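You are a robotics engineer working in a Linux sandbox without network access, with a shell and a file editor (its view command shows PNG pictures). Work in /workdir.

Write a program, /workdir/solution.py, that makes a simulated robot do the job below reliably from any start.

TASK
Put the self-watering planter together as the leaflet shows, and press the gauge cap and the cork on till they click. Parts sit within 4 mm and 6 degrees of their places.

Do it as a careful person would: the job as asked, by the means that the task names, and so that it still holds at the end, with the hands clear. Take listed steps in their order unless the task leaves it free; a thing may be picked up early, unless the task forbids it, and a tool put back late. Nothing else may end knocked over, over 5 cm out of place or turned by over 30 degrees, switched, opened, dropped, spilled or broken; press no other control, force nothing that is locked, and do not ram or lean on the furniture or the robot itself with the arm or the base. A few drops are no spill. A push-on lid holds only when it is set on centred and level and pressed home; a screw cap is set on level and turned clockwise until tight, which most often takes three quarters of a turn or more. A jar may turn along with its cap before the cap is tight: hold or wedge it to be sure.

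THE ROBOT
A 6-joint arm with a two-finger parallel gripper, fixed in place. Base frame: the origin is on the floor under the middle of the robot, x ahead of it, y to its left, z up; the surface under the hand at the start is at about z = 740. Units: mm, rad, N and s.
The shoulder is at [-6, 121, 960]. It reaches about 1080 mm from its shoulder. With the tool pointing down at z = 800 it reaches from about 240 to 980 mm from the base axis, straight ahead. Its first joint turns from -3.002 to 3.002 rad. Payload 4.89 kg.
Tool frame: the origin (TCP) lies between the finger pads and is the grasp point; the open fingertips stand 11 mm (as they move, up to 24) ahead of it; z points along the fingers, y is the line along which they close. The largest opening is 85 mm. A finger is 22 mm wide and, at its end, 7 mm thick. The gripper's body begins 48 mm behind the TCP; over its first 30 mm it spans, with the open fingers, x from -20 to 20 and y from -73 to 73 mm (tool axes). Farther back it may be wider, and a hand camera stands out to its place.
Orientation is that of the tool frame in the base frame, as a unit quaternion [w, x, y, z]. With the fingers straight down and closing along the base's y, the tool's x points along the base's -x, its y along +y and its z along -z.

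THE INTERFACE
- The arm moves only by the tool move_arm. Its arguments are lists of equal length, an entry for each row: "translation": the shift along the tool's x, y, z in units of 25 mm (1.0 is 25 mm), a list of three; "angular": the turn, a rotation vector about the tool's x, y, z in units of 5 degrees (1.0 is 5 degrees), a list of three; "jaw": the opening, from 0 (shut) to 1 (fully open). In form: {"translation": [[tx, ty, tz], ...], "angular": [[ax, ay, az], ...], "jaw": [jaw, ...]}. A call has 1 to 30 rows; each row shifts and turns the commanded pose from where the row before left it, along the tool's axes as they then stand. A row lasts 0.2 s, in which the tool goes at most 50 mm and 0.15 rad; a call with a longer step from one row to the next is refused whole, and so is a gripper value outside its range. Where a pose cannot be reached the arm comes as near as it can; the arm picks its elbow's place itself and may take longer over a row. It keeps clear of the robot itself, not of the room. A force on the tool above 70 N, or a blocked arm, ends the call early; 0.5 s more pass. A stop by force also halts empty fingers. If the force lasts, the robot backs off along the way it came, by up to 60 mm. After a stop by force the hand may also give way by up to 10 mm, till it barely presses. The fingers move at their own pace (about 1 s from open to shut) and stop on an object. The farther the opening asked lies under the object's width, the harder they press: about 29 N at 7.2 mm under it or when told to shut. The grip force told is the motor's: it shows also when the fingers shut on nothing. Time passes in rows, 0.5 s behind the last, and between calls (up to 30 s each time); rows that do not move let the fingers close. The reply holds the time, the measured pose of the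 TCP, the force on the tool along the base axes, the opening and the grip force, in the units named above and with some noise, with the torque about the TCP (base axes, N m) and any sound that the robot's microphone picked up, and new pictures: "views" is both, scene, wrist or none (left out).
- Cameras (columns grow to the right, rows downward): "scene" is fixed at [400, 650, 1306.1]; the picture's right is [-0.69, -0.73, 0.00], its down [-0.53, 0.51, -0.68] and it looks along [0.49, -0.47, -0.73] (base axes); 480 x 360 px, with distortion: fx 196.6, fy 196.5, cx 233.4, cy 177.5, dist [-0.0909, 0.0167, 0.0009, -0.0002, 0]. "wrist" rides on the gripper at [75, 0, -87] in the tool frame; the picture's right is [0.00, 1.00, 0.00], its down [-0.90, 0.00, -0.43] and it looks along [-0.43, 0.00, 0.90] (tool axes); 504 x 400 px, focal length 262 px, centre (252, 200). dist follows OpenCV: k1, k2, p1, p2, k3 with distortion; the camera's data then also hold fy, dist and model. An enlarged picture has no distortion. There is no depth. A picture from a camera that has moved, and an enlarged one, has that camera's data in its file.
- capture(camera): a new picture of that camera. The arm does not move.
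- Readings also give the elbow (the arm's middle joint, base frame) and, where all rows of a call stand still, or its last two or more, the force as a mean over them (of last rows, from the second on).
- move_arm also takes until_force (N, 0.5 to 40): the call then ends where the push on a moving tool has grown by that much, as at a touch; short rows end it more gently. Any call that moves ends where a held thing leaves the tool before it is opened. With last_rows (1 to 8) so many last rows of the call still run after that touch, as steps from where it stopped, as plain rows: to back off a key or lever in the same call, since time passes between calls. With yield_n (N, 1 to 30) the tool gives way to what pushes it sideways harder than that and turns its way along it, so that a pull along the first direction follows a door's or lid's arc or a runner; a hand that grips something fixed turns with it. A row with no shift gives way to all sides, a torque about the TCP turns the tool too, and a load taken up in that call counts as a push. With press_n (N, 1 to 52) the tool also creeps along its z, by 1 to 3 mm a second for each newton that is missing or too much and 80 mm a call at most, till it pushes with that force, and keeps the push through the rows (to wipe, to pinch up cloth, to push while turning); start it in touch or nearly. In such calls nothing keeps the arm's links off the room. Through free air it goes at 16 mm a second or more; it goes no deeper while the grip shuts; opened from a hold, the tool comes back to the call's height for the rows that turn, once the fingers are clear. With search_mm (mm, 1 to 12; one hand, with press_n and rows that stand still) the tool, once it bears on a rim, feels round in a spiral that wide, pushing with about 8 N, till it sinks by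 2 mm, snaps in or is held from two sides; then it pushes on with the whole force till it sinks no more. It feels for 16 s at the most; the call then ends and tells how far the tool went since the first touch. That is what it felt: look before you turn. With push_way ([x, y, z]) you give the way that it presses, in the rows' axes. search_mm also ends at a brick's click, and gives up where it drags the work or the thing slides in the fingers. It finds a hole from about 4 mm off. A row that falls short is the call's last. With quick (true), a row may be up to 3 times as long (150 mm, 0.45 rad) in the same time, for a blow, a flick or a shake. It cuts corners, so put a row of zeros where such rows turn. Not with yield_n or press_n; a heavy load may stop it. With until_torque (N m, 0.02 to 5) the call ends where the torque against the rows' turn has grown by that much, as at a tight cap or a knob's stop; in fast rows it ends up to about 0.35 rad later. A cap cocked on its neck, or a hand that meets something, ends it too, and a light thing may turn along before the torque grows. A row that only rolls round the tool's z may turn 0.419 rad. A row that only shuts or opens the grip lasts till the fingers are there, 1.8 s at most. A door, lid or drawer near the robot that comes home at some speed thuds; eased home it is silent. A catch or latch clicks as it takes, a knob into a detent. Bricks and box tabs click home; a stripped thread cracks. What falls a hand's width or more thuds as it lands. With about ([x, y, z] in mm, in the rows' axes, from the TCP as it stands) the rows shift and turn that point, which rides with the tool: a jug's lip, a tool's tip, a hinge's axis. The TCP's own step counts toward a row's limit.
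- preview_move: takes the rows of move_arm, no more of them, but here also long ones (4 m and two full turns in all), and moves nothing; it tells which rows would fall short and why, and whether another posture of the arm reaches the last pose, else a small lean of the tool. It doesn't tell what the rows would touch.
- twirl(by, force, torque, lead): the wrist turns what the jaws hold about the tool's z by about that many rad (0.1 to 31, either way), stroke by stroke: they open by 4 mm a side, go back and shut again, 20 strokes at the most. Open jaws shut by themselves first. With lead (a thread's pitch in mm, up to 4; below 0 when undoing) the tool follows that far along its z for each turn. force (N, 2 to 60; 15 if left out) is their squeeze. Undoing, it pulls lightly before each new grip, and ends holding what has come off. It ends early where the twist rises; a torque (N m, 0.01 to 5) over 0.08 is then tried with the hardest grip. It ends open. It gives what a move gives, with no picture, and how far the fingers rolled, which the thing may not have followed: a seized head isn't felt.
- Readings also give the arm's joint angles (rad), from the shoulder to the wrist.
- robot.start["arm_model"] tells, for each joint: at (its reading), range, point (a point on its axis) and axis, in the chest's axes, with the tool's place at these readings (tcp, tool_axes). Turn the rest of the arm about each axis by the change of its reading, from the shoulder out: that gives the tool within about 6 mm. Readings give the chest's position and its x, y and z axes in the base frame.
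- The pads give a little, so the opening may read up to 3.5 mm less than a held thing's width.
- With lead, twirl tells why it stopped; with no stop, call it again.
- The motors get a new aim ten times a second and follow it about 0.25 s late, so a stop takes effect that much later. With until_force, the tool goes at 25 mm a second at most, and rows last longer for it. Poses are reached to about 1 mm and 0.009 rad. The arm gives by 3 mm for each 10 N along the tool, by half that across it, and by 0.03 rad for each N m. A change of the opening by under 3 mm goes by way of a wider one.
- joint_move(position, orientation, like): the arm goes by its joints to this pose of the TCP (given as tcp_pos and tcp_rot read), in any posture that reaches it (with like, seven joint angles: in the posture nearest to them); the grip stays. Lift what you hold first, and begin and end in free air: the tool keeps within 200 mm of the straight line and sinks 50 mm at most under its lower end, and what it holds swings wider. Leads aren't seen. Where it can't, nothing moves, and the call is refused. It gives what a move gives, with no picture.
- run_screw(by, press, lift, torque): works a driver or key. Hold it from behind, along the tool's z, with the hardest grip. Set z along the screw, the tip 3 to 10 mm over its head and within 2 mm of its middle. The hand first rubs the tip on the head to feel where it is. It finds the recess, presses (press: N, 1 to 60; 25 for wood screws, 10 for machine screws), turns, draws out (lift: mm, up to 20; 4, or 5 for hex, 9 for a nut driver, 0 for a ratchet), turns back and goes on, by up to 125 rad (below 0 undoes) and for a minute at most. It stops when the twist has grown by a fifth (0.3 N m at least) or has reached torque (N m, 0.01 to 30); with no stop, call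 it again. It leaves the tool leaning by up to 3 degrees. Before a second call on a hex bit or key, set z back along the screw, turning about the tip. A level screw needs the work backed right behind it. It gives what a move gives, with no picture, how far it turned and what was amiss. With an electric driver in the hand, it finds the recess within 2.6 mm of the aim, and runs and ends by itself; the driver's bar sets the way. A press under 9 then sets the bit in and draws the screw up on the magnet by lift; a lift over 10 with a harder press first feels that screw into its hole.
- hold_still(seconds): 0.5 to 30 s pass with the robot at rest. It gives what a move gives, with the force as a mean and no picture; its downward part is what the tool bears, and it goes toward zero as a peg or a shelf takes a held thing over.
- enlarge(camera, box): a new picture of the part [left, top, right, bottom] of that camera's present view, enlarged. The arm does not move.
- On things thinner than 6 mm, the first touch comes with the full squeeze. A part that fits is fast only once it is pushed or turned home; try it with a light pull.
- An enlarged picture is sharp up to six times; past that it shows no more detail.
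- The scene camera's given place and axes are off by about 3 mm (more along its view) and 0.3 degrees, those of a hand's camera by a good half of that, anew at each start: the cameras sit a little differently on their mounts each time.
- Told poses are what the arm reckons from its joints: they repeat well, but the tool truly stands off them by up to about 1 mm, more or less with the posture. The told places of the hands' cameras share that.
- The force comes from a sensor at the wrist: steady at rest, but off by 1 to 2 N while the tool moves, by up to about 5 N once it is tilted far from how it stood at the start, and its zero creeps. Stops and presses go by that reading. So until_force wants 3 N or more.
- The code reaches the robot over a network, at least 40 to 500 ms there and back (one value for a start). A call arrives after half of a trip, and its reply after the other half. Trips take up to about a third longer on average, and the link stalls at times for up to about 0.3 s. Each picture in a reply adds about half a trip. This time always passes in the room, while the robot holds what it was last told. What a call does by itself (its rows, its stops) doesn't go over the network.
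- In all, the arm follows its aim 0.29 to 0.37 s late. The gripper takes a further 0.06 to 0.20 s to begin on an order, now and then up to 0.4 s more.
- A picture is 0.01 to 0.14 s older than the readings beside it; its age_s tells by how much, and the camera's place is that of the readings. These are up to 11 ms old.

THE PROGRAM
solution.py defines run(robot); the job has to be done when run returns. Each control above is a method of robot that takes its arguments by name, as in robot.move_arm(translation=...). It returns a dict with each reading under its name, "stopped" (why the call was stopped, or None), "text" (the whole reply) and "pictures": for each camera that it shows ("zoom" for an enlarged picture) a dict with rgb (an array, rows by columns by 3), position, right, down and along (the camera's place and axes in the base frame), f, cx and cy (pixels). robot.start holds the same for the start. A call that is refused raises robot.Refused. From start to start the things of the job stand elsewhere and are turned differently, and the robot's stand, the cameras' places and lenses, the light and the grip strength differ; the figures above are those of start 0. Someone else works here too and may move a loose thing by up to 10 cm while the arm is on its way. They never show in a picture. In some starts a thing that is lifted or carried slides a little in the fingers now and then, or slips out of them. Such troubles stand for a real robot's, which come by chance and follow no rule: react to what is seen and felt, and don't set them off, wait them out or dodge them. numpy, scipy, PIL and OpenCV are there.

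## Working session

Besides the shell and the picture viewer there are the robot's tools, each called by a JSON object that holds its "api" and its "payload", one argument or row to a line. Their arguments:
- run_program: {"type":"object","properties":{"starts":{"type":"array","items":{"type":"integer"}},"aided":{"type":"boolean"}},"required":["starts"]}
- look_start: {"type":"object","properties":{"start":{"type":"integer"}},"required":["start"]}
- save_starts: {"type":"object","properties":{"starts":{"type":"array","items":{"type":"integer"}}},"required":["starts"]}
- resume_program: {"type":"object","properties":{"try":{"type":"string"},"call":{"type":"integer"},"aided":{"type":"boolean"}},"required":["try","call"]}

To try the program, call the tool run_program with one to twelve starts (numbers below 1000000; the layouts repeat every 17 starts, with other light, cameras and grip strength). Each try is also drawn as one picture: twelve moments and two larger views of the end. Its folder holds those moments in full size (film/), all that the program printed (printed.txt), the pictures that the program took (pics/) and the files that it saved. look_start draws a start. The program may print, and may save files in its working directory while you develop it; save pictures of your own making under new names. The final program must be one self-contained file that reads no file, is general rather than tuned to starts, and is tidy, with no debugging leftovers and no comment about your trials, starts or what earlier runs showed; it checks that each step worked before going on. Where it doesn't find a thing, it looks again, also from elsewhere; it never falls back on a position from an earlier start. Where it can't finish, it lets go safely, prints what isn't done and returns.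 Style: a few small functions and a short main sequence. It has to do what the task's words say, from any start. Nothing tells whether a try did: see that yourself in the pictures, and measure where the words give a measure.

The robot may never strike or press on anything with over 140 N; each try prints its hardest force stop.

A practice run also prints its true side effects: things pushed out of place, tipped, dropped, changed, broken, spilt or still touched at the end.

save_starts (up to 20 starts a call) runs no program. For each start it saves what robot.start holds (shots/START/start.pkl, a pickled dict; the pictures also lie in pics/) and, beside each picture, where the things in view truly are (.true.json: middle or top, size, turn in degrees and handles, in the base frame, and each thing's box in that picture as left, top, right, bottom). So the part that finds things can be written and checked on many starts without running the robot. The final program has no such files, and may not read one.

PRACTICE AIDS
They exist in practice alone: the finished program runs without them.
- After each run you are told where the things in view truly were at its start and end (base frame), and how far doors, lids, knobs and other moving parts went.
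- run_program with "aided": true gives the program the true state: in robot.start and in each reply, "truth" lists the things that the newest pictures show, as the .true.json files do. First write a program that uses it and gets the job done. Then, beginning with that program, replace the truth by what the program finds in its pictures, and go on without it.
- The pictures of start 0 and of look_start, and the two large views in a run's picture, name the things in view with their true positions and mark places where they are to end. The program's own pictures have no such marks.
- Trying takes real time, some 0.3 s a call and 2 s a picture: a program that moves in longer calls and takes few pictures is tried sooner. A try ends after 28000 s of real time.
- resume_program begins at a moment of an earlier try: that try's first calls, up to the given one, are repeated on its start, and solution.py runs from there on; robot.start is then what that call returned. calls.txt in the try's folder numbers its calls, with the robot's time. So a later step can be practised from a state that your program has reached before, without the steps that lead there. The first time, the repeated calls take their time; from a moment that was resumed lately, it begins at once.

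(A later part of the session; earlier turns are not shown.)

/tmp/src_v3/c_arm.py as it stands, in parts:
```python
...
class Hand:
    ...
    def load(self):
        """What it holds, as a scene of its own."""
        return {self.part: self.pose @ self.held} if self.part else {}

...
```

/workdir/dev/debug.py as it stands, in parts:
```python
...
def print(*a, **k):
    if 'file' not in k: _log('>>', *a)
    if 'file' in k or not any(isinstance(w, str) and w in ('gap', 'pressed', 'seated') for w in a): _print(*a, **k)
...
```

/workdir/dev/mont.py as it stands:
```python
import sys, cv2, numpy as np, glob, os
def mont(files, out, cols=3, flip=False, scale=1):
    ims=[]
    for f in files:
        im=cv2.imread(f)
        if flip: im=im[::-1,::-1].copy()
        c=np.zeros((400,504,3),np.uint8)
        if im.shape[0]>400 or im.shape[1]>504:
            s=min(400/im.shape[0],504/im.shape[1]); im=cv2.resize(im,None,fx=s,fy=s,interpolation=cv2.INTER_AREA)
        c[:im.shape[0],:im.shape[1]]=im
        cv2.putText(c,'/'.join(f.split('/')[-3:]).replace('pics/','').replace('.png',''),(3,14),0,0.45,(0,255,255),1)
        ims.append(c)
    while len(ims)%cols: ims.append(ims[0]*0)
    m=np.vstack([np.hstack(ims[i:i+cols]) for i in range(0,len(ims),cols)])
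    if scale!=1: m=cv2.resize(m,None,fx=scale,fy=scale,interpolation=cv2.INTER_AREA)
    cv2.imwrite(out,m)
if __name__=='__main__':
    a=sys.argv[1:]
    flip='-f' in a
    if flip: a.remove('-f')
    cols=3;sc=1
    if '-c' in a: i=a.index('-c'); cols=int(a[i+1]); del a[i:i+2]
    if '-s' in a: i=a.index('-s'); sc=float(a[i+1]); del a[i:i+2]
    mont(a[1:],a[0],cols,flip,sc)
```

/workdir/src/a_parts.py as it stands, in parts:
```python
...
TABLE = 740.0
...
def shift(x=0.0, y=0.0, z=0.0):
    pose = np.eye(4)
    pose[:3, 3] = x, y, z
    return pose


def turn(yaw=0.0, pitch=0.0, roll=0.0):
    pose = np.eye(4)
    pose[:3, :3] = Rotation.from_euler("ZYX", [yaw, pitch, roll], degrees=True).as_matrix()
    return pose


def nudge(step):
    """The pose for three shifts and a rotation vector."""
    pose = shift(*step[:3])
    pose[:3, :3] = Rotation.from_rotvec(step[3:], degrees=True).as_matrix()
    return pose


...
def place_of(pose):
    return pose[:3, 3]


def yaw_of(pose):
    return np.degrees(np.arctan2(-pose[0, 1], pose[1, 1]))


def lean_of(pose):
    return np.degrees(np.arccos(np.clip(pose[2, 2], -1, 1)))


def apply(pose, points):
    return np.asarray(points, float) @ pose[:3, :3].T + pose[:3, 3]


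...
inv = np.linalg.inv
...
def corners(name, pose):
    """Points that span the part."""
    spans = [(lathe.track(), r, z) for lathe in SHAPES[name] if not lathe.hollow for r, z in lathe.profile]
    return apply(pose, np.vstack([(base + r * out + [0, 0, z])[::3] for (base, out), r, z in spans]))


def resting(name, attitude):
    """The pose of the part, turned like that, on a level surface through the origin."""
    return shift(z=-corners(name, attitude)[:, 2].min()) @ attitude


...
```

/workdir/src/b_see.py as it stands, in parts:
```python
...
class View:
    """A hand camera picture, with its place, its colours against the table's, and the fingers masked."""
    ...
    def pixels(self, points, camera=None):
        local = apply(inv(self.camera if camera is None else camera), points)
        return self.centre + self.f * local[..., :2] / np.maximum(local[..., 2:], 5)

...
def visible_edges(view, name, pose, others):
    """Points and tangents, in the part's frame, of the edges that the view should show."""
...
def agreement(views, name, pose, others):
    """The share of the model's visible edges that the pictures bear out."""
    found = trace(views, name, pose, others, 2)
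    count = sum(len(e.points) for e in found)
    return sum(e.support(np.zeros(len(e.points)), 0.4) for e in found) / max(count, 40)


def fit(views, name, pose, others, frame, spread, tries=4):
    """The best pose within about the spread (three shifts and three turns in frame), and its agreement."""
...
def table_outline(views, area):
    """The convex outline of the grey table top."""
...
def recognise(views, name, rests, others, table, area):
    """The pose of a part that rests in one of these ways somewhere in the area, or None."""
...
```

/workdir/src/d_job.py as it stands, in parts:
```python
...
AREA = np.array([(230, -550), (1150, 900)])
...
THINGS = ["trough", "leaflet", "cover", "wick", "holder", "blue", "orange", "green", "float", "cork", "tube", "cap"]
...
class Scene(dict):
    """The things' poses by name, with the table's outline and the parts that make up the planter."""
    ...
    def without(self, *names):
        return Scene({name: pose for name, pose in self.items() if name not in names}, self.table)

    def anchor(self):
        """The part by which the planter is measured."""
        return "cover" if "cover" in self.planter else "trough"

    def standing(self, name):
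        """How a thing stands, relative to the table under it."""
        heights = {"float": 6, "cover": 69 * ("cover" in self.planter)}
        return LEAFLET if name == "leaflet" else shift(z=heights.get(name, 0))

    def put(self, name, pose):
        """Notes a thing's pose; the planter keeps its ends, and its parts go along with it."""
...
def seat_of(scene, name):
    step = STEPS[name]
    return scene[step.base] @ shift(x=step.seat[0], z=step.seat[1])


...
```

View /workdir/runs/032_start101/film.png

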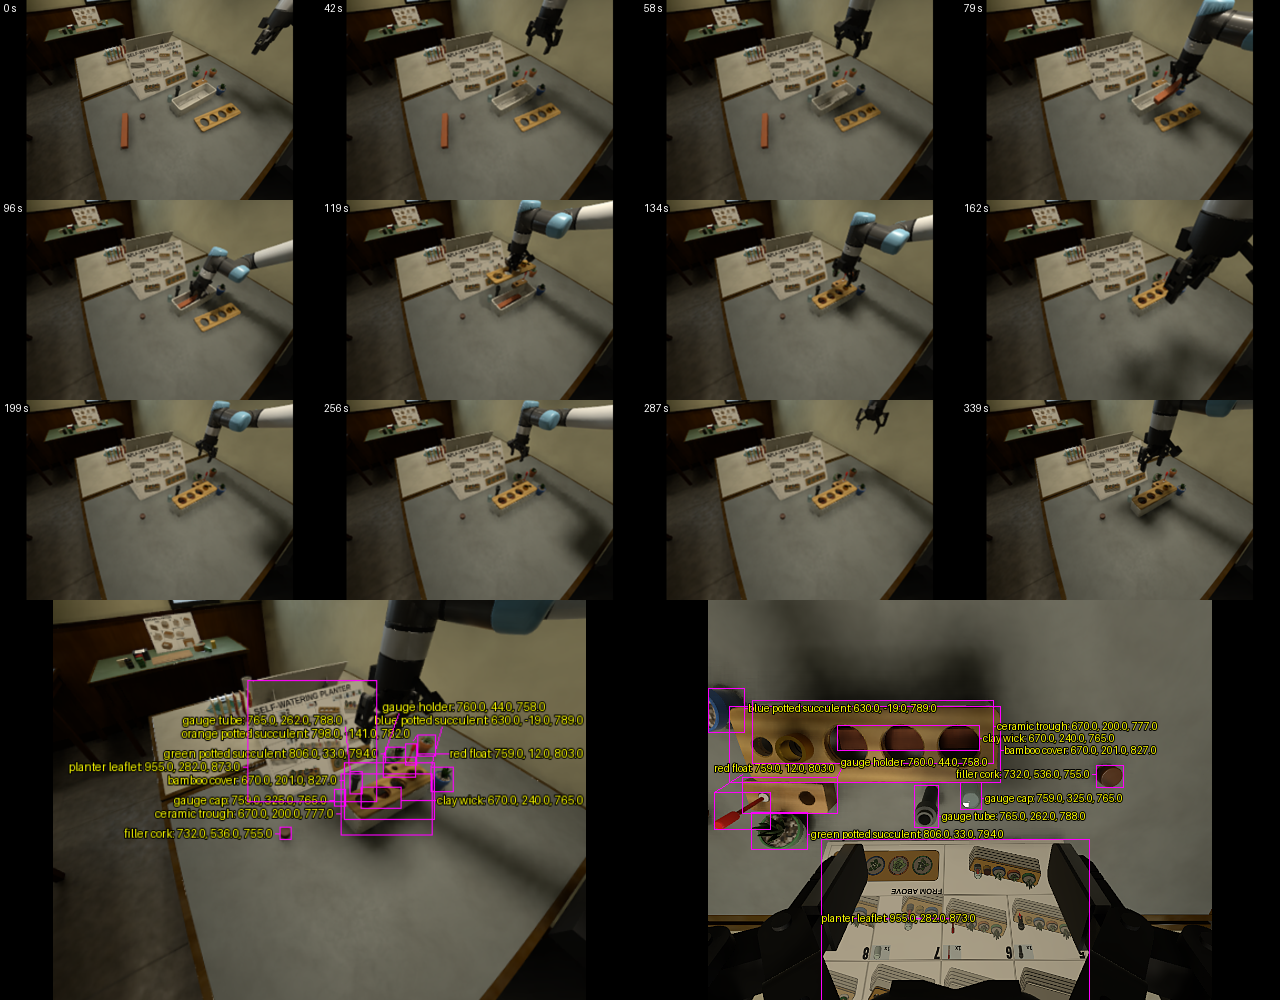

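```bash
cd /workdir && ls runs/032_start101 runs/032_start101/pics | head -80; cat runs/032_start101/calls.txt | sed -n 55,130p | cut -c1-200
```

```text
runs/032_start101:
calls.txt
film
film.png
pics
printed.txt
solution.py

runs/032_start101/pics:
000_scene.json
000_scene.png
000_wrist.json
000_wrist.png
003_zoom.json
003_zoom.png
006_zoom.json
006_zoom.png
008_zoom.json
008_zoom.png
011_zoom.json
011_zoom.png
014_zoom.json
014_zoom.png
016_zoom.json
016_zoom.png
019_zoom.json
019_zoom.png
021_zoom.json
021_zoom.png
024_zoom.json
024_zoom.png
026_zoom.json
026_zoom.png
027_zoom.json
027_zoom.png
030_zoom.json
030_zoom.png
038_zoom.json
038_zoom.png
040_zoom.json
040_zoom.png
049_zoom.json
049_zoom.png
052_zoom.json
052_zoom.png
054_zoom.json
054_zoom.png
062_zoom.json
062_zoom.png
064_zoom.json
064_zoom.png
072_zoom.json
072_zoom.png
074_zoom.json
074_zoom.png
077_zoom.json
077_zoom.png
091_zoom.json
091_zoom.png
093_zoom.json
093_zoom.png
096_zoom.json
096_zoom.png
098_zoom.json
098_zoom.png
102_zoom.json
102_zoom.png
104_zoom.json
104_zoom.png
106_zoom.json
106_zoom.png
110_zoom.json
110_zoom.png
112_zoom.json
112_zoom.png
114_zoom.json
114_zoom.png
117_zoom.json
117_zoom.png
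120_zoom.json
55 130.3 s move_arm
56 134.3 s move_arm
57 134.4 s enlarge
58 138.5 s move_arm
59 138.7 s enlarge
60 143.4 s move_arm
61 143.5 s enlarge
62 145.0 s move_arm
63 147.8 s move_arm
64 149.6 s move_arm
65 151.4 s move_arm
66 153.8 s move_arm
67 155.8 s move_arm
68 157.0 s move_arm
69 158.2 s move_arm
70 161.9 s move_arm
71 163.1 s move_arm
72 164.3 s move_arm
73 164.4 s enlarge
74 168.1 s move_arm
75 168.2 s enlarge
76 171.3 s move_arm
77 171.5 s enlarge
78 175.4 s move_arm
79 175.5 s enlarge
80 198.7 s move_arm
81 199.9 s move_arm
82 200.0 s enlarge
83 204.1 s move_arm
84 204.3 s enlarge
85 208.2 s move_arm
86 208.3 s enlarge
87 214.8 s move_arm
88 218.8 s move_arm
89 219.0 s enlarge
90 222.7 s move_arm
91 222.8 s enlarge
92 225.9 s move_arm
93 226.0 s enlarge
94 229.9 s move_arm
95 230.1 s enlarge
96 255.6 s move_arm
97 255.7 s enlarge
98 259.8 s move_arm
99 260.0 s enlarge
100 264.1 s move_arm
101 264.2 s enlarge
102 271.9 s move_arm
103 277.5 s move_arm
104 278.7 s move_arm
105 279.9 s move_arm
106 280.1 s enlarge
107 283.8 s move_arm
108 283.9 s enlarge
109 287.0 s move_arm
110 288.2 s move_arm
111 288.4 s enlarge
112 292.4 s move_arm
113 293.6 s move_arm
114 293.7 s enlarge
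115 318.4 s move_arm
116 318.5 s enlarge
117 322.4 s move_arm
118 322.6 s enlarge
119 326.7 s move_arm
120 326.8 s enlarge
121 333.2 s move_arm
122 333.3 s enlarge
123 337.2 s move_arm
124 337.3 s enlarge
125 339.4 s move_arm
```

```bash
cd /workdir && ls dev; cat runs/032_start101/pics/102_zoom.json; ls runs/032_start101/pics/*.png | tr '\n' ' '; cat dev/build.py
```

```text
absent.py
base.py
build.py
calib.py
cradle.py
debug.py
drop.py
exp1.py
fallsim.py
gripplan.py
heldstat.py
heldvar.py
heldwide.py
knock.py
leaf.png
lib.py
m1.png
m2.png
masktest.py
meas.py
mont.py
offset.py
probe.py
refit.py
s_a.png
s_b.png
softpress.py
sum.py
survtest.py
tables.pkl
truth.py
v1.py
{"position": [817.4, 107.5, 1037.1], "right": [0.9908, -0.1359, 0.0052], "down": [-0.1249, -0.8943, 0.4296], "along": [-0.0538, -0.4263, -0.903], "f": 578.7, "cx": 276.3, "cy": 265.2, "age_s": 0.119}runs/032_start101/pics/000_scene.png runs/032_start101/pics/000_wrist.png runs/032_start101/pics/003_zoom.png runs/032_start101/pics/006_zoom.png runs/032_start101/pics/008_zoom.png runs/032_start101/pics/011_zoom.png runs/032_start101/pics/014_zoom.png runs/032_start101/pics/016_zoom.png runs/032_start101/pics/019_zoom.png runs/032_start101/pics/021_zoom.png runs/032_start101/pics/024_zoom.png runs/032_start101/pics/026_zoom.png runs/032_start101/pics/027_zoom.png runs/032_start101/pics/030_zoom.png runs/032_start101/pics/038_zoom.png runs/032_start101/pics/040_zoom.png runs/032_start101/pics/049_zoom.png runs/032_start101/pics/052_zoom.png runs/032_start101/pics/054_zoom.png runs/032_start101/pics/062_zoom.png runs/032_start101/pics/064_zoom.png runs/032_start101/pics/072_zoom.png runs/032_start101/pics/074_zoom.png runs/032_start101/pics/077_zoom.png runs/032_start101/pics/091_zoom.png runs/032_start101/pics/093_zoom.png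 runs/032_start101/pics/096_zoom.png runs/032_start101/pics/098_zoom.png runs/032_start101/pics/102_zoom.png runs/032_start101/pics/104_zoom.png runs/032_start101/pics/106_zoom.png runs/032_start101/pics/110_zoom.png runs/032_start101/pics/112_zoom.png runs/032_start101/pics/114_zoom.png runs/032_start101/pics/117_zoom.png runs/032_start101/pics/120_zoom.png runs/032_start101/pics/122_zoom.png runs/032_start101/pics/124_zoom.png runs/032_start101/pics/130_zoom.png runs/032_start101/pics/132_zoom.png runs/032_start101/pics/136_zoom.png runs/032_start101/pics/139_zoom.png runs/032_start101/pics/142_zoom.png runs/032_start101/pics/144_zoom.png runs/032_start101/pics/146_zoom.png runs/032_start101/pics/148_zoom.png runs/032_start101/pics/151_zoom.png # Notes (dev only)
import glob, sys
text = "\n\n\n".join(open(f).read().strip("\n") for f in sorted(glob.glob("/workdir/src/*.py"))) + "\n"
for extra in sys.argv[1:]:
    text += "\n\n" + open(f"/workdir/dev/{extra}.py").read()
compile(text, "solution.py", "exec")
open("/workdir/solution.py", "w").write(text)
print(len(text.splitlines()), "lines")
```

```bash
cd /workdir && cd runs/032_start101/pics && ls *_zoom.png | tail -28 | head -24 | xargs python3 /workdir/dev/mont.py -c 6 -s 0.5 /tmp/m.png
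```

```text
(no output)
```

View /tmp/m.png

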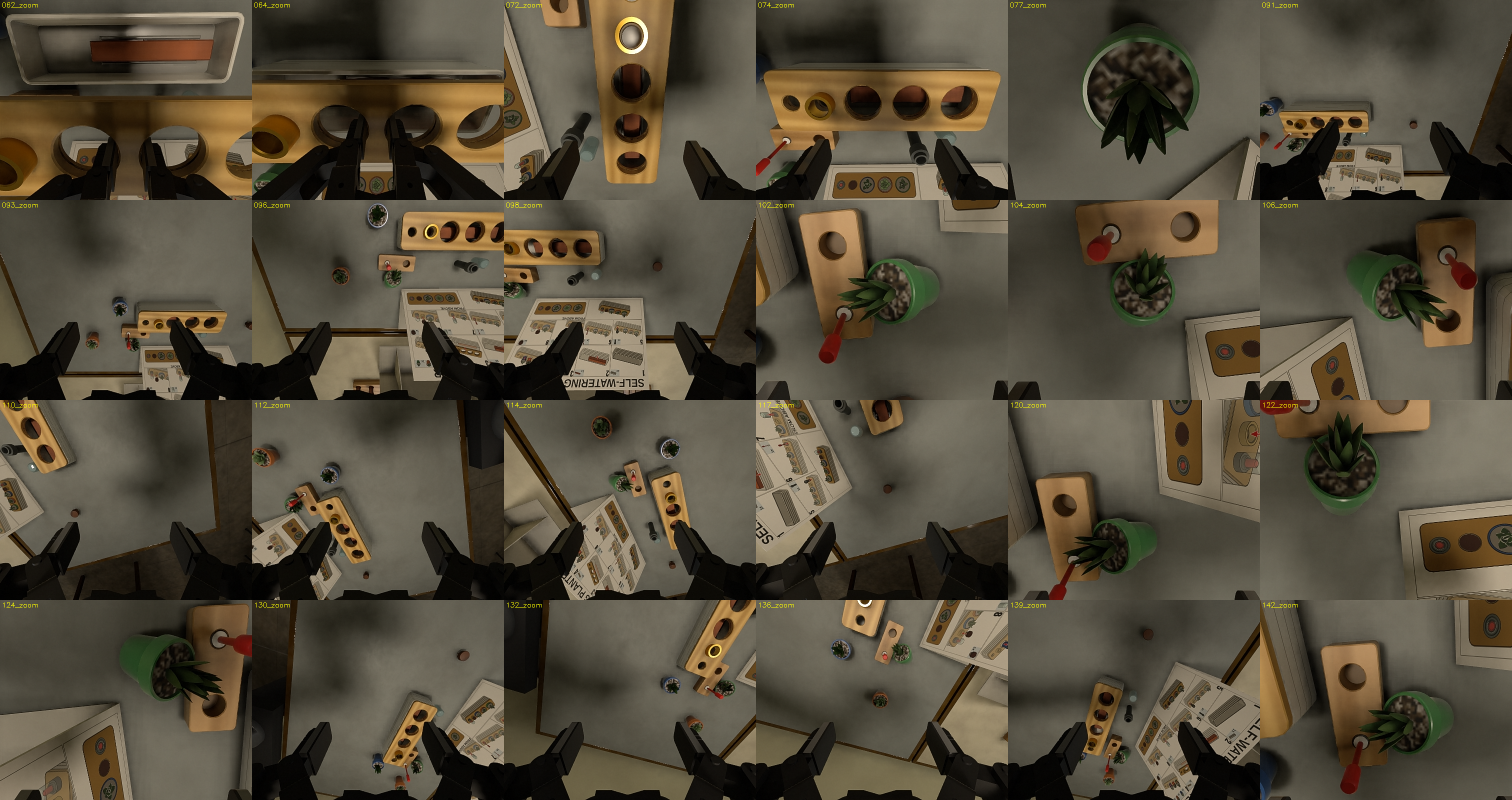

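```bash
cd /workdir; cp solution.py dev/v4.py; cat dev/debug.py dev/knock.py; grep -l "slipped" runs/*/printed.txt runs/*/log.txt 2>/dev/null | tr '\n' ' '
```

```text
# ---- development hooks
import pickle, time
np.set_printoptions(suppress=True, precision=2, linewidth=200)
_SHORT = {'clay wick':'wick','bamboo cover':'cover','green potted succulent':'green','orange potted succulent':'orange','blue potted succulent':'blue','gauge tube':'tube','red float':'float','gauge cap':'cap','filler cork':'cork','ceramic trough':'trough','gauge holder':'holder','planter leaflet':'leaflet'}
_D = dict(n=0, truth={}, calls=0, clock=0, hand=None, log=open('log.txt', 'w'))
def _log(*a): print('[%d %.0fs]' % (_D['calls'], _D['clock']), *a, file=_D['log'], flush=True)
_print = print
def print(*a, **k):
    if 'file' not in k: _log('>>', *a)
    if 'file' in k or not any(isinstance(w, str) and w in ('gap', 'pressed', 'seated') for w in a): _print(*a, **k)
class _Spy:
    def __init__(s, r): s.r = r; s.start = r.start; s.Refused = r.Refused; s.see(r.start, 'start', {})
    def see(s, rep, what, kw):
        _D['clock'] = rep.get('clock', _D['clock'])
        for t in rep.get('truth', []):
            n = _SHORT.get(t['name'], t['name']); old = _D['truth'].get(n); _D['truth'][n] = t
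            if old and 'centre' in t and np.linalg.norm(np.subtract(t['centre'], old['centre'])) > 2.5 or old and abs(old.get('tilt', 0) - t.get('tilt', 0)) > 1: _log('   truth', n, old['centre'], '->', t['centre'], t.get('yaw'), t.get('tilt'), t.get('foot_top_z'))
        if what == 'move_arm':
            opt = {k: v for k, v in kw.items() if k not in ('translation', 'angular', 'jaw', 'push_way')}
            _log('      mv', len(kw['jaw']), opt or '', rep['tcp_pos'], 'F', rep['wrist_force'], 'w', rep['width'], rep.get('heard', ''), (rep['stopped'] or '')[:90], 'SHORT' if 'reach' in rep['text'] else '')
    def __getattr__(s, what):
        def call(**kw):
            rep = getattr(s.r, what)(**kw); _D['calls'] += 1; s.see(rep, what, kw); return rep
        return call
_view_init = View.__init__
def _vi(s, picture, tool, width, mount):
    _view_init(s, picture, tool, width, mount); s.args = (picture, tool.copy(), width, mount.copy())
View.__init__ = _vi
def _overlay(v, name, pose, others):
    im = np.clip((v.args[0]['rgb'][:, :, ::-1] / 255.) ** .65 * 255, 0, 255).astype(np.uint8)
    im = cv2.resize(im, None, fx=1.5, fy=1.5, interpolation=cv2.INTER_CUBIC)
    P, _ = visible_edges(v, name, pose, others)
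    for u, w in (v.pixels(apply(pose, P)) + .5) * 1.5 - .5: cv2.circle(im, (int(round(u)), int(round(w))), 1, (0, 255, 0), -1)
    return im
_fit = fit
def fit(views, name, pose, others, frame, spread, *more):
    import sys
    out, share = _fit(views, name, pose, others, frame, spread, *more)
    who = sys._getframe(1).f_code.co_name
    if who == 'recognise': return out, share
    d = inv(frame) @ out @ inv(pose) @ frame
    t = _D['truth'].get(name); err = ''
    if t and 'centre' in t and name != 'leaflet':
        c = corners(name, out); err = 'err %s dz %.1f' % (apply(out, (0, 0, np.ptp(corners(name, np.eye(4))[:, 2]) / 2))[:2] - t['centre'][:2], c[:, 2].min() - t['foot_top_z'][0])
    _D['n'] += 1
    _log('fit%03d' % _D['n'], who, name, 'a=%.2f' % share, 'at', place_of(out).round(1), 'yaw %.1f' % yaw_of(out), 'd', place_of(d).round(1), Rotation.from_matrix(d[:3, :3]).as_rotvec(degrees=True).round(1), err)
    if who != 'recognise':
        cv2.imwrite('f%03d_%s_%s.jpg' % (_D['n'], who, name), _overlay(views[-1], name, out, others))
        pickle.dump(dict(views=[v.args for v in views], name=name, pose=pose, others=dict(others), frame=frame, spread=spread, out=out, truth=t), open('f%03d_%s_%s.pkl' % (_D['n'], who, name), 'wb'))
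    return out, share
_calibrate = calibrate
def calibrate(hand, scene):
    _calibrate(hand, scene); _log('mount', place_of(hand.mount), Rotation.from_matrix(hand.mount[:3, :3]).as_rotvec(degrees=True), 'trough', place_of(scene['trough']), yaw_of(scene['trough']))
_insert = insert
def insert(hand, step, goal, attempt):
    out = _insert(hand, step, goal, attempt); _log('>>', hand.part, 'gap', (place_of(hand.pose) - place_of(goal)).round(1), 'snap' if hand.clicked else ''); return out
_top = press_on_top
def press_on_top(hand, scene, name):
    _top(hand, scene, name); _log('>>', name, 'top press', hand.clicked)
_seated = is_seated
def is_seated(hand, scene, name):
    out = _seated(hand, scene, name); _log('>>', name, 'seated' if out else 'NOT SEATED', 'snap' if hand.clicked else ''); return out
_locate = locate
def locate(hand, scene, name):
    out = _locate(hand, scene, name); t = _D['truth'].get(name)
    _log('>>', 'located', name, *((corners(name, scene[name]).mean(0).round(), 'lean %.0f' % lean_of(scene[name])) if out else ['NOT']), *(('truth', t['centre'], t['tilt']) if t else ())); return out
_recognise = recognise
def recognise(views, name, rests, others, table, area):
    t = time.process_time(); out = _recognise(views, name, rests, others, table, area)
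    _log('   recog', name, len(views), None if out is None else (corners(name, out).mean(0).round(), round(lean_of(out)), round(agreement(views, name, out, others), 2)), '%.1fs' % (time.process_time() - t))
    if len(rests) > 1:
        _D['n'] += 1; pickle.dump(dict(views=[v.args for v in views], name=name, rests=rests, others=dict(others), table=table, area=area, out=out, truth=_D['truth'].get(name)), open('r%03d_%s.pkl' % (_D['n'], name), 'wb'))
        if out is not None: cv2.imwrite('r%03d_%s.jpg' % (_D['n'], name), _overlay(views[-2], name, out, others))
    return out
_run = run
def run(robot):
    t = time.process_time()
    try: _run(_Spy(robot))
    except Trouble as e: print('TROUBLE', e)
    finally: _log('cpu', time.process_time() - t)
# practice only: lets each listed part fall once, right after it was lifted
_DROP = ['wick', 'float', 'cap', 'cork']
_take = take
def take(hand, scene, name, grip):
    _take(hand, scene, name, grip)
    if name in _DROP:
        _DROP.remove(name)
        rng = np.random.default_rng(int(hand.pose[0, 3]))
        big = name in ('tube', 'cork', 'wick')
        hand.move(raised(shift(z=rng.uniform(10, 40)) @ hand.pose @ turn(pitch=rng.choice([-1, 1]) * rng.uniform(5 + 20 * big, 15 + 25 * big), roll=rng.uniform(-5, 5)), 0))
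        hand.grip(OPEN); hand.follow([hand.pose] * 5)
        raise Trouble('dropped on purpose')
runs/024_start26/printed.txt runs/028_start28/printed.txt runs/028_start33/printed.txt runs/029_start35/printed.txt runs/029_start37/printed.txt runs/030_start35/printed.txt runs/030_start37/printed.txt runs/031_start48/printed.txt runs/032_start101/printed.txt runs/032_start105/printed.txt runs/024_start26/log.txt runs/028_start28/log.txt runs/028_start33/log.txt runs/029_start35/log.txt runs/029_start37/log.txt runs/030_start35/log.txt runs/030_start37/log.txt runs/031_start48/log.txt 
```

```bash
cd /workdir && for f in $(grep -l "left the tool\|slipped" runs/*/log.txt); do echo "== $f"; grep -B4 -A1 -m2 "left the tool" $f | grep -v "truth\|fit" | cut -c1-130; grep -m2 "located" $f | cut -c1-140; done 2>/dev/null | head -120
```

```text
== runs/013_start1/log.txt
[38 98s]       mv 2  [456.9, 303.2, 769.3] F [-0.3, 0.1, -0.2] w 20.8   
[39 100s]       mv 5  [456.8, 302.2, 819.0] F [-0.6, -0.1, -2.1] w 20.8   
[40 102s]       mv 14  [565.0, 271.8, 921.6] F [0.1, -1.2, 0.0] w 0.0  stopped in row 8: the held thing left the tool; the command
[40 102s] >> TROUBLE the arm was stopped on its way (stopped in row 8: the held thing left the tool; the commanded pose is now the
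[40 102s] cpu 21.610256012999997
== runs/015_start2/log.txt
[69 177s]       mv 2  [643.8, -127.4, 803.7] F [-0.2, 0.0, 0.2] w 56.4   
[70 179s]       mv 5  [643.6, -127.4, 853.5] F [-0.5, -0.5, -1.7] w 56.0   
[71 181s]       mv 13  [653.8, -6.3, 940.5] F [0.3, 0.2, -1.3] w 0.0  stopped in row 8: the held thing left the tool; the commande
[71 181s] >> orange: the arm was stopped on its way (stopped in row 8: the held thing left th
[87 216s] >> located orange 0.05643778654554943
[107 261s] >> located orange 0.05123446718642288
== runs/015_start5/log.txt
[88 226s]       mv 2  [694.2, -90.1, 847.9] F [-0.3, 0.9, 0.0] w 76.0   
[89 229s]       mv 9 {'until_force': 6} [694.1, -90.1, 803.7] F [0.0, 0.8, 0.7] w 76.0   
[90 231s]       mv 2  [694.1, -90.1, 803.9] F [0.1, 1.1, 1.0] w 56.8   
[91 234s]       mv 5  [694.2, -89.7, 857.0] F [0.1, 1.7, 1.0] w 5.1  stopped in row 5: the held thing left the tool; the commanded
[91 234s] >> blue: the arm was stopped on its way (stopped in row 5: the held thing left the 
[91 234s] >> TROUBLE the arm was stopped on its way (stopped in row 5: the held thing left the tool; the commanded pose is now the
[91 234s] cpu 37.084934352000005
== runs/019_start8/log.txt
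[31 84s]       mv 2  [838.5, -57.2, 806.1] F [-0.1, -0.3, 0.0] w 56.4   
[32 86s]       mv 5  [838.6, -56.8, 855.9] F [-0.3, -0.6, -1.6] w 56.4   
[33 88s]       mv 4  [838.9, -56.8, 892.6] F [0.0, -0.3, -0.6] w 0.0  stopped in row 4: the held thing left the tool; the commande
[33 88s] >> green the arm was stopped on its way (stopped in row 4: the held t
== runs/024_start26/log.txt
[173 358s]       mv 2  [587.5, 436.1, 783.0] F [-0.2, 0.2, -0.2] w 30.4   
[174 359s]       mv 5  [587.6, 435.8, 832.7] F [-0.2, 0.4, -0.7] w 30.4   
[175 362s]       mv 14  [711.6, 221.8, 979.7] F [0.1, -0.7, -0.7] w 0.0  stopped in row 11: the held thing left the tool; the comm
[175 362s] >> cap: it slipped out of the fingers
[193 422s] >> located cap [465. 466. 757.] lean 90 truth [460.0, 470.0, 756.0] 90
== runs/028_start28/log.txt
[129 334s]       mv 2  [737.1, -127.0, 835.1] F [-0.6, -0.1, 0.8] w 31.0   
[130 336s]       mv 5  [736.8, -127.0, 885.2] F [-0.1, -0.1, -0.7] w 31.0   
[131 339s]       mv 12  [724.6, 80.6, 997.4] F [-0.4, 1.7, 1.0] w 0.0 thud stopped in row 9: the held thing left the tool; the com
[131 339s] >> tube: it slipped out of the fingers
[152 414s] >> located tube [734. -61. 799.] lean 0 truth [734.0, -61.0, 788.0] 0
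== runs/028_start33/log.txt
[28 77s]       mv 9 {'until_force': 6} [677.4, 665.3, 792.4] F [1.1, 0.2, 0.2] w 50.4   
[29 79s]       mv 2  [677.4, 665.2, 792.6] F [1.2, 1.1, -0.6] w 30.1   
[30 81s]       mv 5  [677.0, 665.1, 843.2] F [0.7, 0.7, -0.4] w 20.3   
[31 82s]       mv 20  [677.2, 665.2, 844.4] F [0.6, 0.9, 1.2] w 0.0  stopped in row 2: the held thing left the tool; the commanded
[31 82s] >> wick: it slipped out of the fingers
[47 132s] >> located wick [700. 654. 764.] lean 0 truth [701.0, 653.0, 758.0] 0
[94 249s] >> located cover [411. 137. 753.] lean 0 truth [412.0, 149.0, 758.0] 0
== runs/029_start35/log.txt
[212 528s]       mv 11  [551.4, 35.2, 885.2] F [-1.6, -0.2, 1.0] w 29.6   
[214 532s]       mv 5  [551.2, 39.0, 857.0] F [-1.5, -0.2, 1.4] w 0.0  stopped in row 5: the held thing left the tool; the command
[214 532s] >> tube: it slipped out of the fingers
[46 136s] >> located wick [671. 461. 764.] lean 0 truth [672.0, 461.0, 758.0] 0
[128 322s] >> located orange [ 740. -213.  768.] lean 79 truth [749.0, -205.0, 767.0] 79
== runs/029_start37/log.txt
[90 224s]       mv 5  [713.5, -51.5, 854.5] F [0.4, 0.1, 0.3] w 56.8   
[91 226s]       mv 15  [714.9, 71.4, 933.6] F [-1.0, 1.6, 1.4] w 0.0  stopped in row 7: the held thing left the tool; the commande
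[91 226s] >> green: it slipped out of the fingers
--
[302 754s]       mv 2  [952.3, -69.8, 766.9] F [0.5, 0.7, 2.1] w 12.7   
[303 756s]       mv 5  [952.5, -69.8, 817.2] F [0.2, 0.1, 1.6] w 12.7   
[304 758s]       mv 23  [900.1, -86.0, 900.5] F [-0.9, -1.0, 3.1] w 0.0 thud stopped in row 8: the held thing left the tool; the c
[304 758s] >> float: it slipped out of the fingers
[46 136s] >> located wick [508. 514. 764.] lean 0 truth [510.0, 516.0, 758.0] 0
[108 278s] >> located green [ 632. -139.  769.] lean 78 truth [633.0, -135.0, 770.0] 79
== runs/030_start35/log.txt
[79 220s]       mv 5  [441.7, 625.9, 839.7] F [-0.1, 0.4, -3.6] w 29.9   
[80 225s]       mv 17  [628.2, 228.8, 987.6] F [-0.4, 0.4, -0.5] w 0.0  stopped in row 17: the held thing left the tool; the comma
[80 225s] >> wick: it slipped out of the fingers
[46 145s] >> located wick [788. 514. 755.] lean 90 truth [785.0, 508.0, 755.0] 90
[95 283s] >> located wick [636. 228. 755.] lean 90 truth [642.0, 226.0, 755.0] 90
== runs/030_start37/log.txt
[274 678s]       mv 2  [573.6, 507.3, 782.8] F [-0.5, -0.3, 1.4] w 30.8   
[275 680s]       mv 5  [573.2, 507.1, 832.4] F [-0.5, -0.2, 0.4] w 30.8   
[276 682s]       mv 15  [630.8, 357.2, 945.4] F [0.5, -0.2, 1.4] w 0.0 thud stopped in row 8: the held thing left the tool; the co
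[276 682s] >> cap: it slipped out of the fingers
--
[396 1033s]       mv 2  [744.1, 574.8, 778.0] F [-0.8, 0.7, 1.0] w 31.2   
[397 1034s]       mv 5  [744.2, 574.8, 828.1] F [0.1, 0.4, 1.2] w 31.2   
[398 1037s]       mv 16  [724.8, 452.1, 961.8] F [0.3, 0.6, -1.5] w 0.0 thud stopped in row 9: the held thing left the tool; the c
[398 1037s] >> cork: it slipped out of the fingers
[46 144s] >> located wick [599. 635. 764.] lean 0 truth [601.0, 637.0, 758.0] 0
[182 446s] >> located float [ 775. -137.  764.] lean 115 truth [778.0, -129.0, 767.0] 112
== runs/031_start48/log.txt
[70 174s]       mv 2  [628.3, 201.2, 813.7] F [-0.9, 0.1, -0.4] w 40.5   
[71 176s]       mv 9 {'until_force': 6} [628.5, 201.3, 768.9] F [-0.4, 0.0, 0.0] w 40.5   
[72 178s]       mv 2  [628.6, 201.3, 768.9] F [0.1, -0.5, 0.2] w 21.3   
[73 180s]       mv 5  [628.3, 201.3, 818.8] F [-0.4, 0.4, -0.9] w 0.0  stopped in row 5: the held thing left the tool; the command
[73 180s] >> cover: it slipped out of the fingers
[45 122s] >> located wick [682. 560. 764.] lean 0 truth [680.0, 560.0, 758.0] 0
[88 223s] >> located cover [635. 185. 753.] lean 0 truth [631.0, 196.0, 758.0] 0
```

```bash
cd /workdir && cat > dev/replay.py <<'EOF'
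"""Builds Views from the pictures of a run folder (no readings needed)."""
import sys, json, glob, pickle, numpy as np, cv2
text = "\n\n".join(open(f).read() for f in sorted(glob.glob('/workdir/src/*.py')))
exec(compile(text, 'src', 'exec'))
np.set_printoptions(suppress=True, precision=2, linewidth=200)
EYE = shift(75, 0, -87); EYE[:3, :3] = Rotation.from_matrix(np.array([[0, 1, 0], [-.9032, 0, -.4293], [-.4293, 0, .9032]]).T).as_matrix()
def picture(run, n):
    p = json.load(open(f'/workdir/runs/{run}/pics/{n:03d}_zoom.json')); p['rgb'] = cv2.imread(f'/workdir/runs/{run}/pics/{n:03d}_zoom.png')[:, :, ::-1].copy(); return p
def view_of(run, n, mount=np.eye(4), width=85):
    p = picture(run, n); cam = shift(*p['position']); cam[:3, :3] = Rotation.from_matrix(np.stack([p['right'], p['down'], p['along']], 1)).as_matrix()
    v = View(p, cam @ inv(EYE), width, mount); v.rgb = p['rgb']; return v
def overlay(v, name, pose, others):
    im = np.clip((v.rgb[:, :, ::-1] / 255.) ** .65 * 255, 0, 255).astype(np.uint8).copy()
    if pose is not None:
        P, _ = visible_edges(v, name, pose, others)
        for u, w in v.pixels(apply(pose, P)): cv2.circle(im, (int(round(u)), int(round(w))), 1, (0, 255, 0), -1)
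    return im
EOF
cat > /tmp/t101.py <<'EOF'
exec(open('/workdir/dev/replay.py').read())
import time
run = '032_start101'
scene = Scene()
def surv(ns, missing, mount):
    views = [view_of(run, n, mount) for n in ns]
    if not scene: scene.table = table_outline(views, AREA)
    for name in THINGS:
        if name in missing or name in scene and (name not in scene.planter or name == scene.anchor()):
            others = scene.without(*scene.planter) if name in scene.planter else scene.without(name)
            pose = recognise(views, name, [scene.standing(name)], others, scene.table, AREA)
            known = agreement(views, name, scene[name], others) + 0.1 if name in scene else 0
            if pose is not None and agreement(views, name, pose, others) > known: scene.put(name, pose)
    return views
surv([3, 6, 8, 11], THINGS, np.eye(4))
S = []
for n in (14, 16, 19, 21, 24, 26):
    view = view_of(run, n); pose, middle = scene['trough'], shift(*place_of(scene['trough']))
    seen, _ = fit([view], "trough", pose, scene.without("trough"), middle, (10, 10, 7, 0, 0, 2), 8)
    axes, ray = view.camera[:3, :3], apply(inv(view.camera) @ seen, (0, 0, 60))
    tilts = np.radians(axes @ np.cross(np.eye(3), ray))
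    S.append((np.hstack([np.eye(3)[:, :2], -axes, tilts[:, :2]]), place_of(seen) - (0, 0, TABLE), yaw_of(seen)))
terms, places, yaws = (np.array(c) for c in zip(*S))
sol = np.linalg.lstsq(np.vstack(terms), places.ravel(), rcond=None)[0]; mount = nudge([*sol[2:], 0]); print(sol)
scene['trough'] = shift(670, 200, TABLE) @ turn(-90)
for n in ('wick', 'cover'): scene[n] = seat_of(scene, n); scene.planter.append(n)
del scene['green']
far = surv([91, 93, 96, 98], (), mount)
for n, p in scene.items(): print(n, place_of(p), yaw_of(p))
pickle.dump((dict(scene), scene.table, mount), open('/tmp/s101.pkl', 'wb'))
EOF
OMP_NUM_THREADS=1 python3 /tmp/t101.py
cat > /tmp/t101b.py <<'EOF'
exec(open('/workdir/dev/replay.py').read())
import time
run = '032_start101'
d, table, mount = pickle.load(open('/tmp/s101.pkl', 'rb')); scene = Scene(d, table)
ims = []
for ns in ((102, 104, 106), (120, 122, 124), (142, 144, 146)):
    close = [view_of(run, n, mount) for n in ns]
    area = np.array([(700, -70), (910, 140)])
    for leans in ((0, 79), (18, 33, 48, 63)):
        t = time.time(); pose = recognise(close, 'green', [resting('green', turn(pitch=l)) for l in leans], scene, table, area)
        print(leans, None if pose is None else (apply(pose, (0, 0, 55)), round(lean_of(pose), 1), round(agreement(close, 'green', pose, scene), 2)), round(time.time() - t, 1))
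    ims.append(np.hstack([cv2.resize(overlay(v, 'green', pose, scene), (450, 360)) for v in close]))
cv2.imwrite('/tmp/m.png', np.vstack(ims[:2]))
EOF
OMP_NUM_THREADS=1 python3 /tmp/t101b.py
```

```text
[669.73 200.77   1.5   -2.03  -2.42  -0.04  -0.01]
trough [669.68 201.25 740.  ] -90.28375665934695
leaflet [930.81 282.63 872.53] -89.71044041335452
cover [669.68 201.25 809.  ] -90.28375665934695
wick [669.87 241.25 747.  ] -90.28375665934695
holder [759.67  44.26 740.  ] -92.4433523404355
blue [628.85 -18.42 740.  ] -0.0
orange [ 800.73 -142.05  740.  ] -0.0
float [758.48  12.28 746.  ] -0.0
cork [732.16 536.94 740.  ] -0.0
tube [764.32 263.04 740.  ] -0.0
cap [759.07 325.53 740.  ] -0.0
(0, 79) (array([808.67,  32.04, 795.  ]), np.float64(0.0), np.float32(0.33)) 4.1
(18, 33, 48, 63) (array([811.65,  33.41, 795.08]), np.float64(32.4), np.float32(0.35)) 7.6
(0, 79) (array([807.37,  32.95, 795.  ]), np.float64(0.0), np.float32(0.32)) 5.8
(18, 33, 48, 63) (array([806.12,  33.14, 791.31]), np.float64(43.3), np.float32(0.47)) 7.2
(0, 79) (array([808.32,  32.48, 795.  ]), np.float64(0.0), np.float32(0.34)) 3.2
(18, 33, 48, 63) (array([805.49,  32.66, 795.5 ]), np.float64(29.8), np.float32(0.39)) 7.2
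```

View /tmp/m.png

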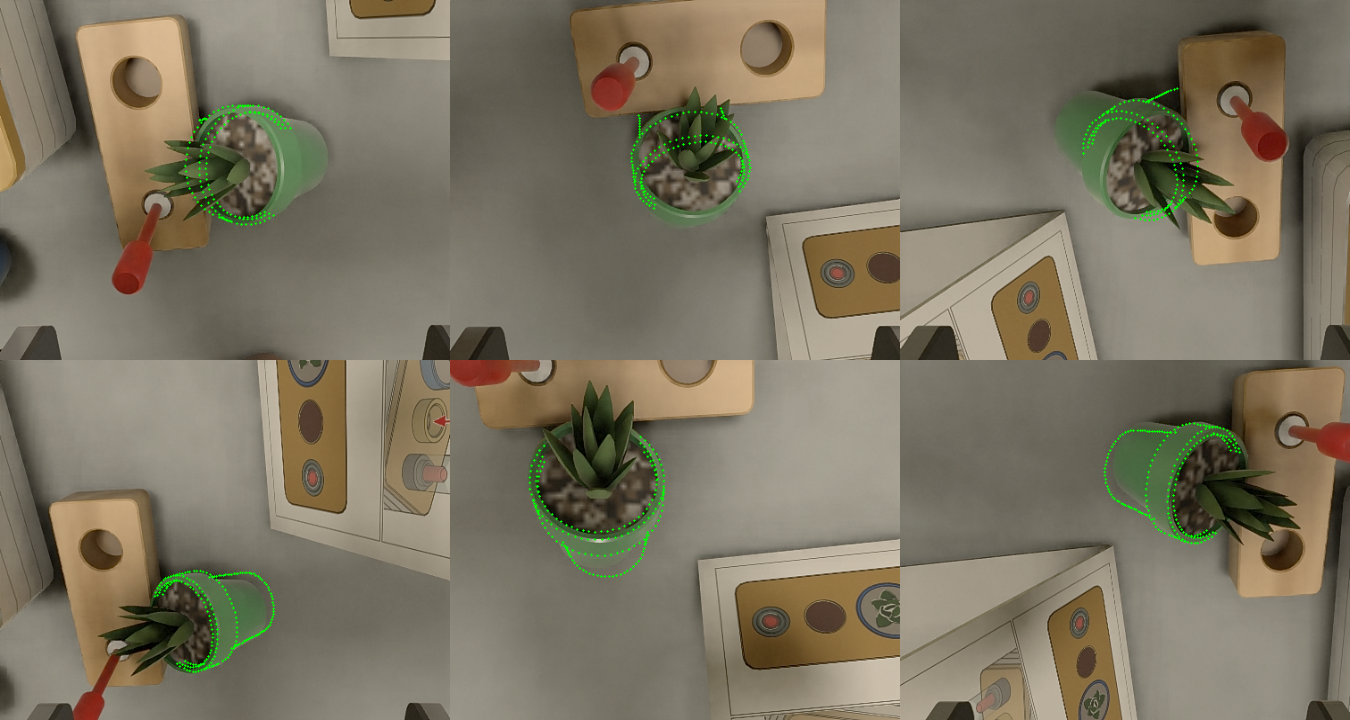

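```bash
cd /workdir && cat > /tmp/t101c.py <<'EOF'
exec(open('/workdir/dev/replay.py').read())
import time
run = '032_start101'
d, table, mount = pickle.load(open('/tmp/s101.pkl', 'rb')); scene = Scene(d, table)
ims = []; name = 'green'
for ns in ((102, 104, 106), (120, 122, 124), (142, 144, 146)):
    close = [view_of(run, n, mount) for n in ns]
    res = []; t = time.time()
    for lean in (12, 27, 42, 57):
        for yaw in range(0, 360, 30):
            rest = turn(yaw) @ resting(name, turn(pitch=lean))
            c = apply(rest, (0, 0, 54))
            pose = shift(808 - c[0], 32 - c[1], TABLE) @ rest
            frame = shift(*apply(pose, (0, 0, 54))) @ turn(yaw)
            p, a = fit(close, name, pose, scene, frame, (10, 10, 4, 0, 9, 18), 2)
            res.append((a, lean, yaw, p))
    res.sort(key=lambda r: -r[0]); print('%.0fs' % (time.time() - t))
    for a, lean, yaw, p in res[:6]: print('  %.2f' % a, lean, yaw, apply(p, (0, 0, 55)), 'lean %.0f yaw %.0f low %.1f' % (lean_of(p), np.degrees(np.arctan2(p[1, 2], p[0, 2])), corners(name, p)[:, 2].min()))
    ims.append(np.hstack([cv2.resize(overlay(v, 'green', res[0][3], scene), (450, 360)) for v in close]))
cv2.imwrite('/tmp/m.png', np.vstack(ims[:2]))
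EOF
OMP_NUM_THREADS=1 python3 /tmp/t101c.py
```

```text
11s
  0.70 42 180 [805.63  33.49 793.27] lean 39 yaw 159 low 737.5
  0.69 42 150 [805.61  33.49 793.24] lean 39 yaw 159 low 737.5
  0.67 27 180 [805.6   33.51 793.24] lean 38 yaw 159 low 737.4
  0.63 27 150 [805.48  33.56 793.16] lean 38 yaw 159 low 737.1
  0.44 42 120 [805.38  33.48 793.54] lean 34 yaw 149 low 736.5
  0.40 12 210 [807.86  31.77 794.33] lean 15 yaw -154 low 735.9
11s
  0.68 42 180 [805.3   33.39 793.43] lean 39 yaw 159 low 737.7
  0.67 42 150 [805.33  33.33 793.31] lean 39 yaw 159 low 737.6
  0.66 27 150 [805.28  33.41 793.47] lean 38 yaw 160 low 737.7
  0.61 27 180 [805.22  33.46 793.4 ] lean 38 yaw 160 low 737.4
  0.45 57 180 [806.55  32.31 789.57] lean 46 yaw 164 low 736.6
  0.42 57 150 [800.1   33.73 787.41] lean 48 yaw 161 low 735.3
10s
  0.69 42 150 [805.49  33.38 793.84] lean 39 yaw 159 low 738.2
  0.69 42 180 [805.47  33.39 793.88] lean 39 yaw 159 low 738.2
  0.63 27 150 [805.43  33.37 793.87] lean 39 yaw 157 low 738.1
  0.62 27 180 [805.54  33.36 793.61] lean 38 yaw 161 low 737.8
  0.43 42 120 [803.63  36.06 792.51] lean 34 yaw 143 low 735.4
  0.40 27 120 [806.23  33.21 796.22] lean 26 yaw 140 low 737.8
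```

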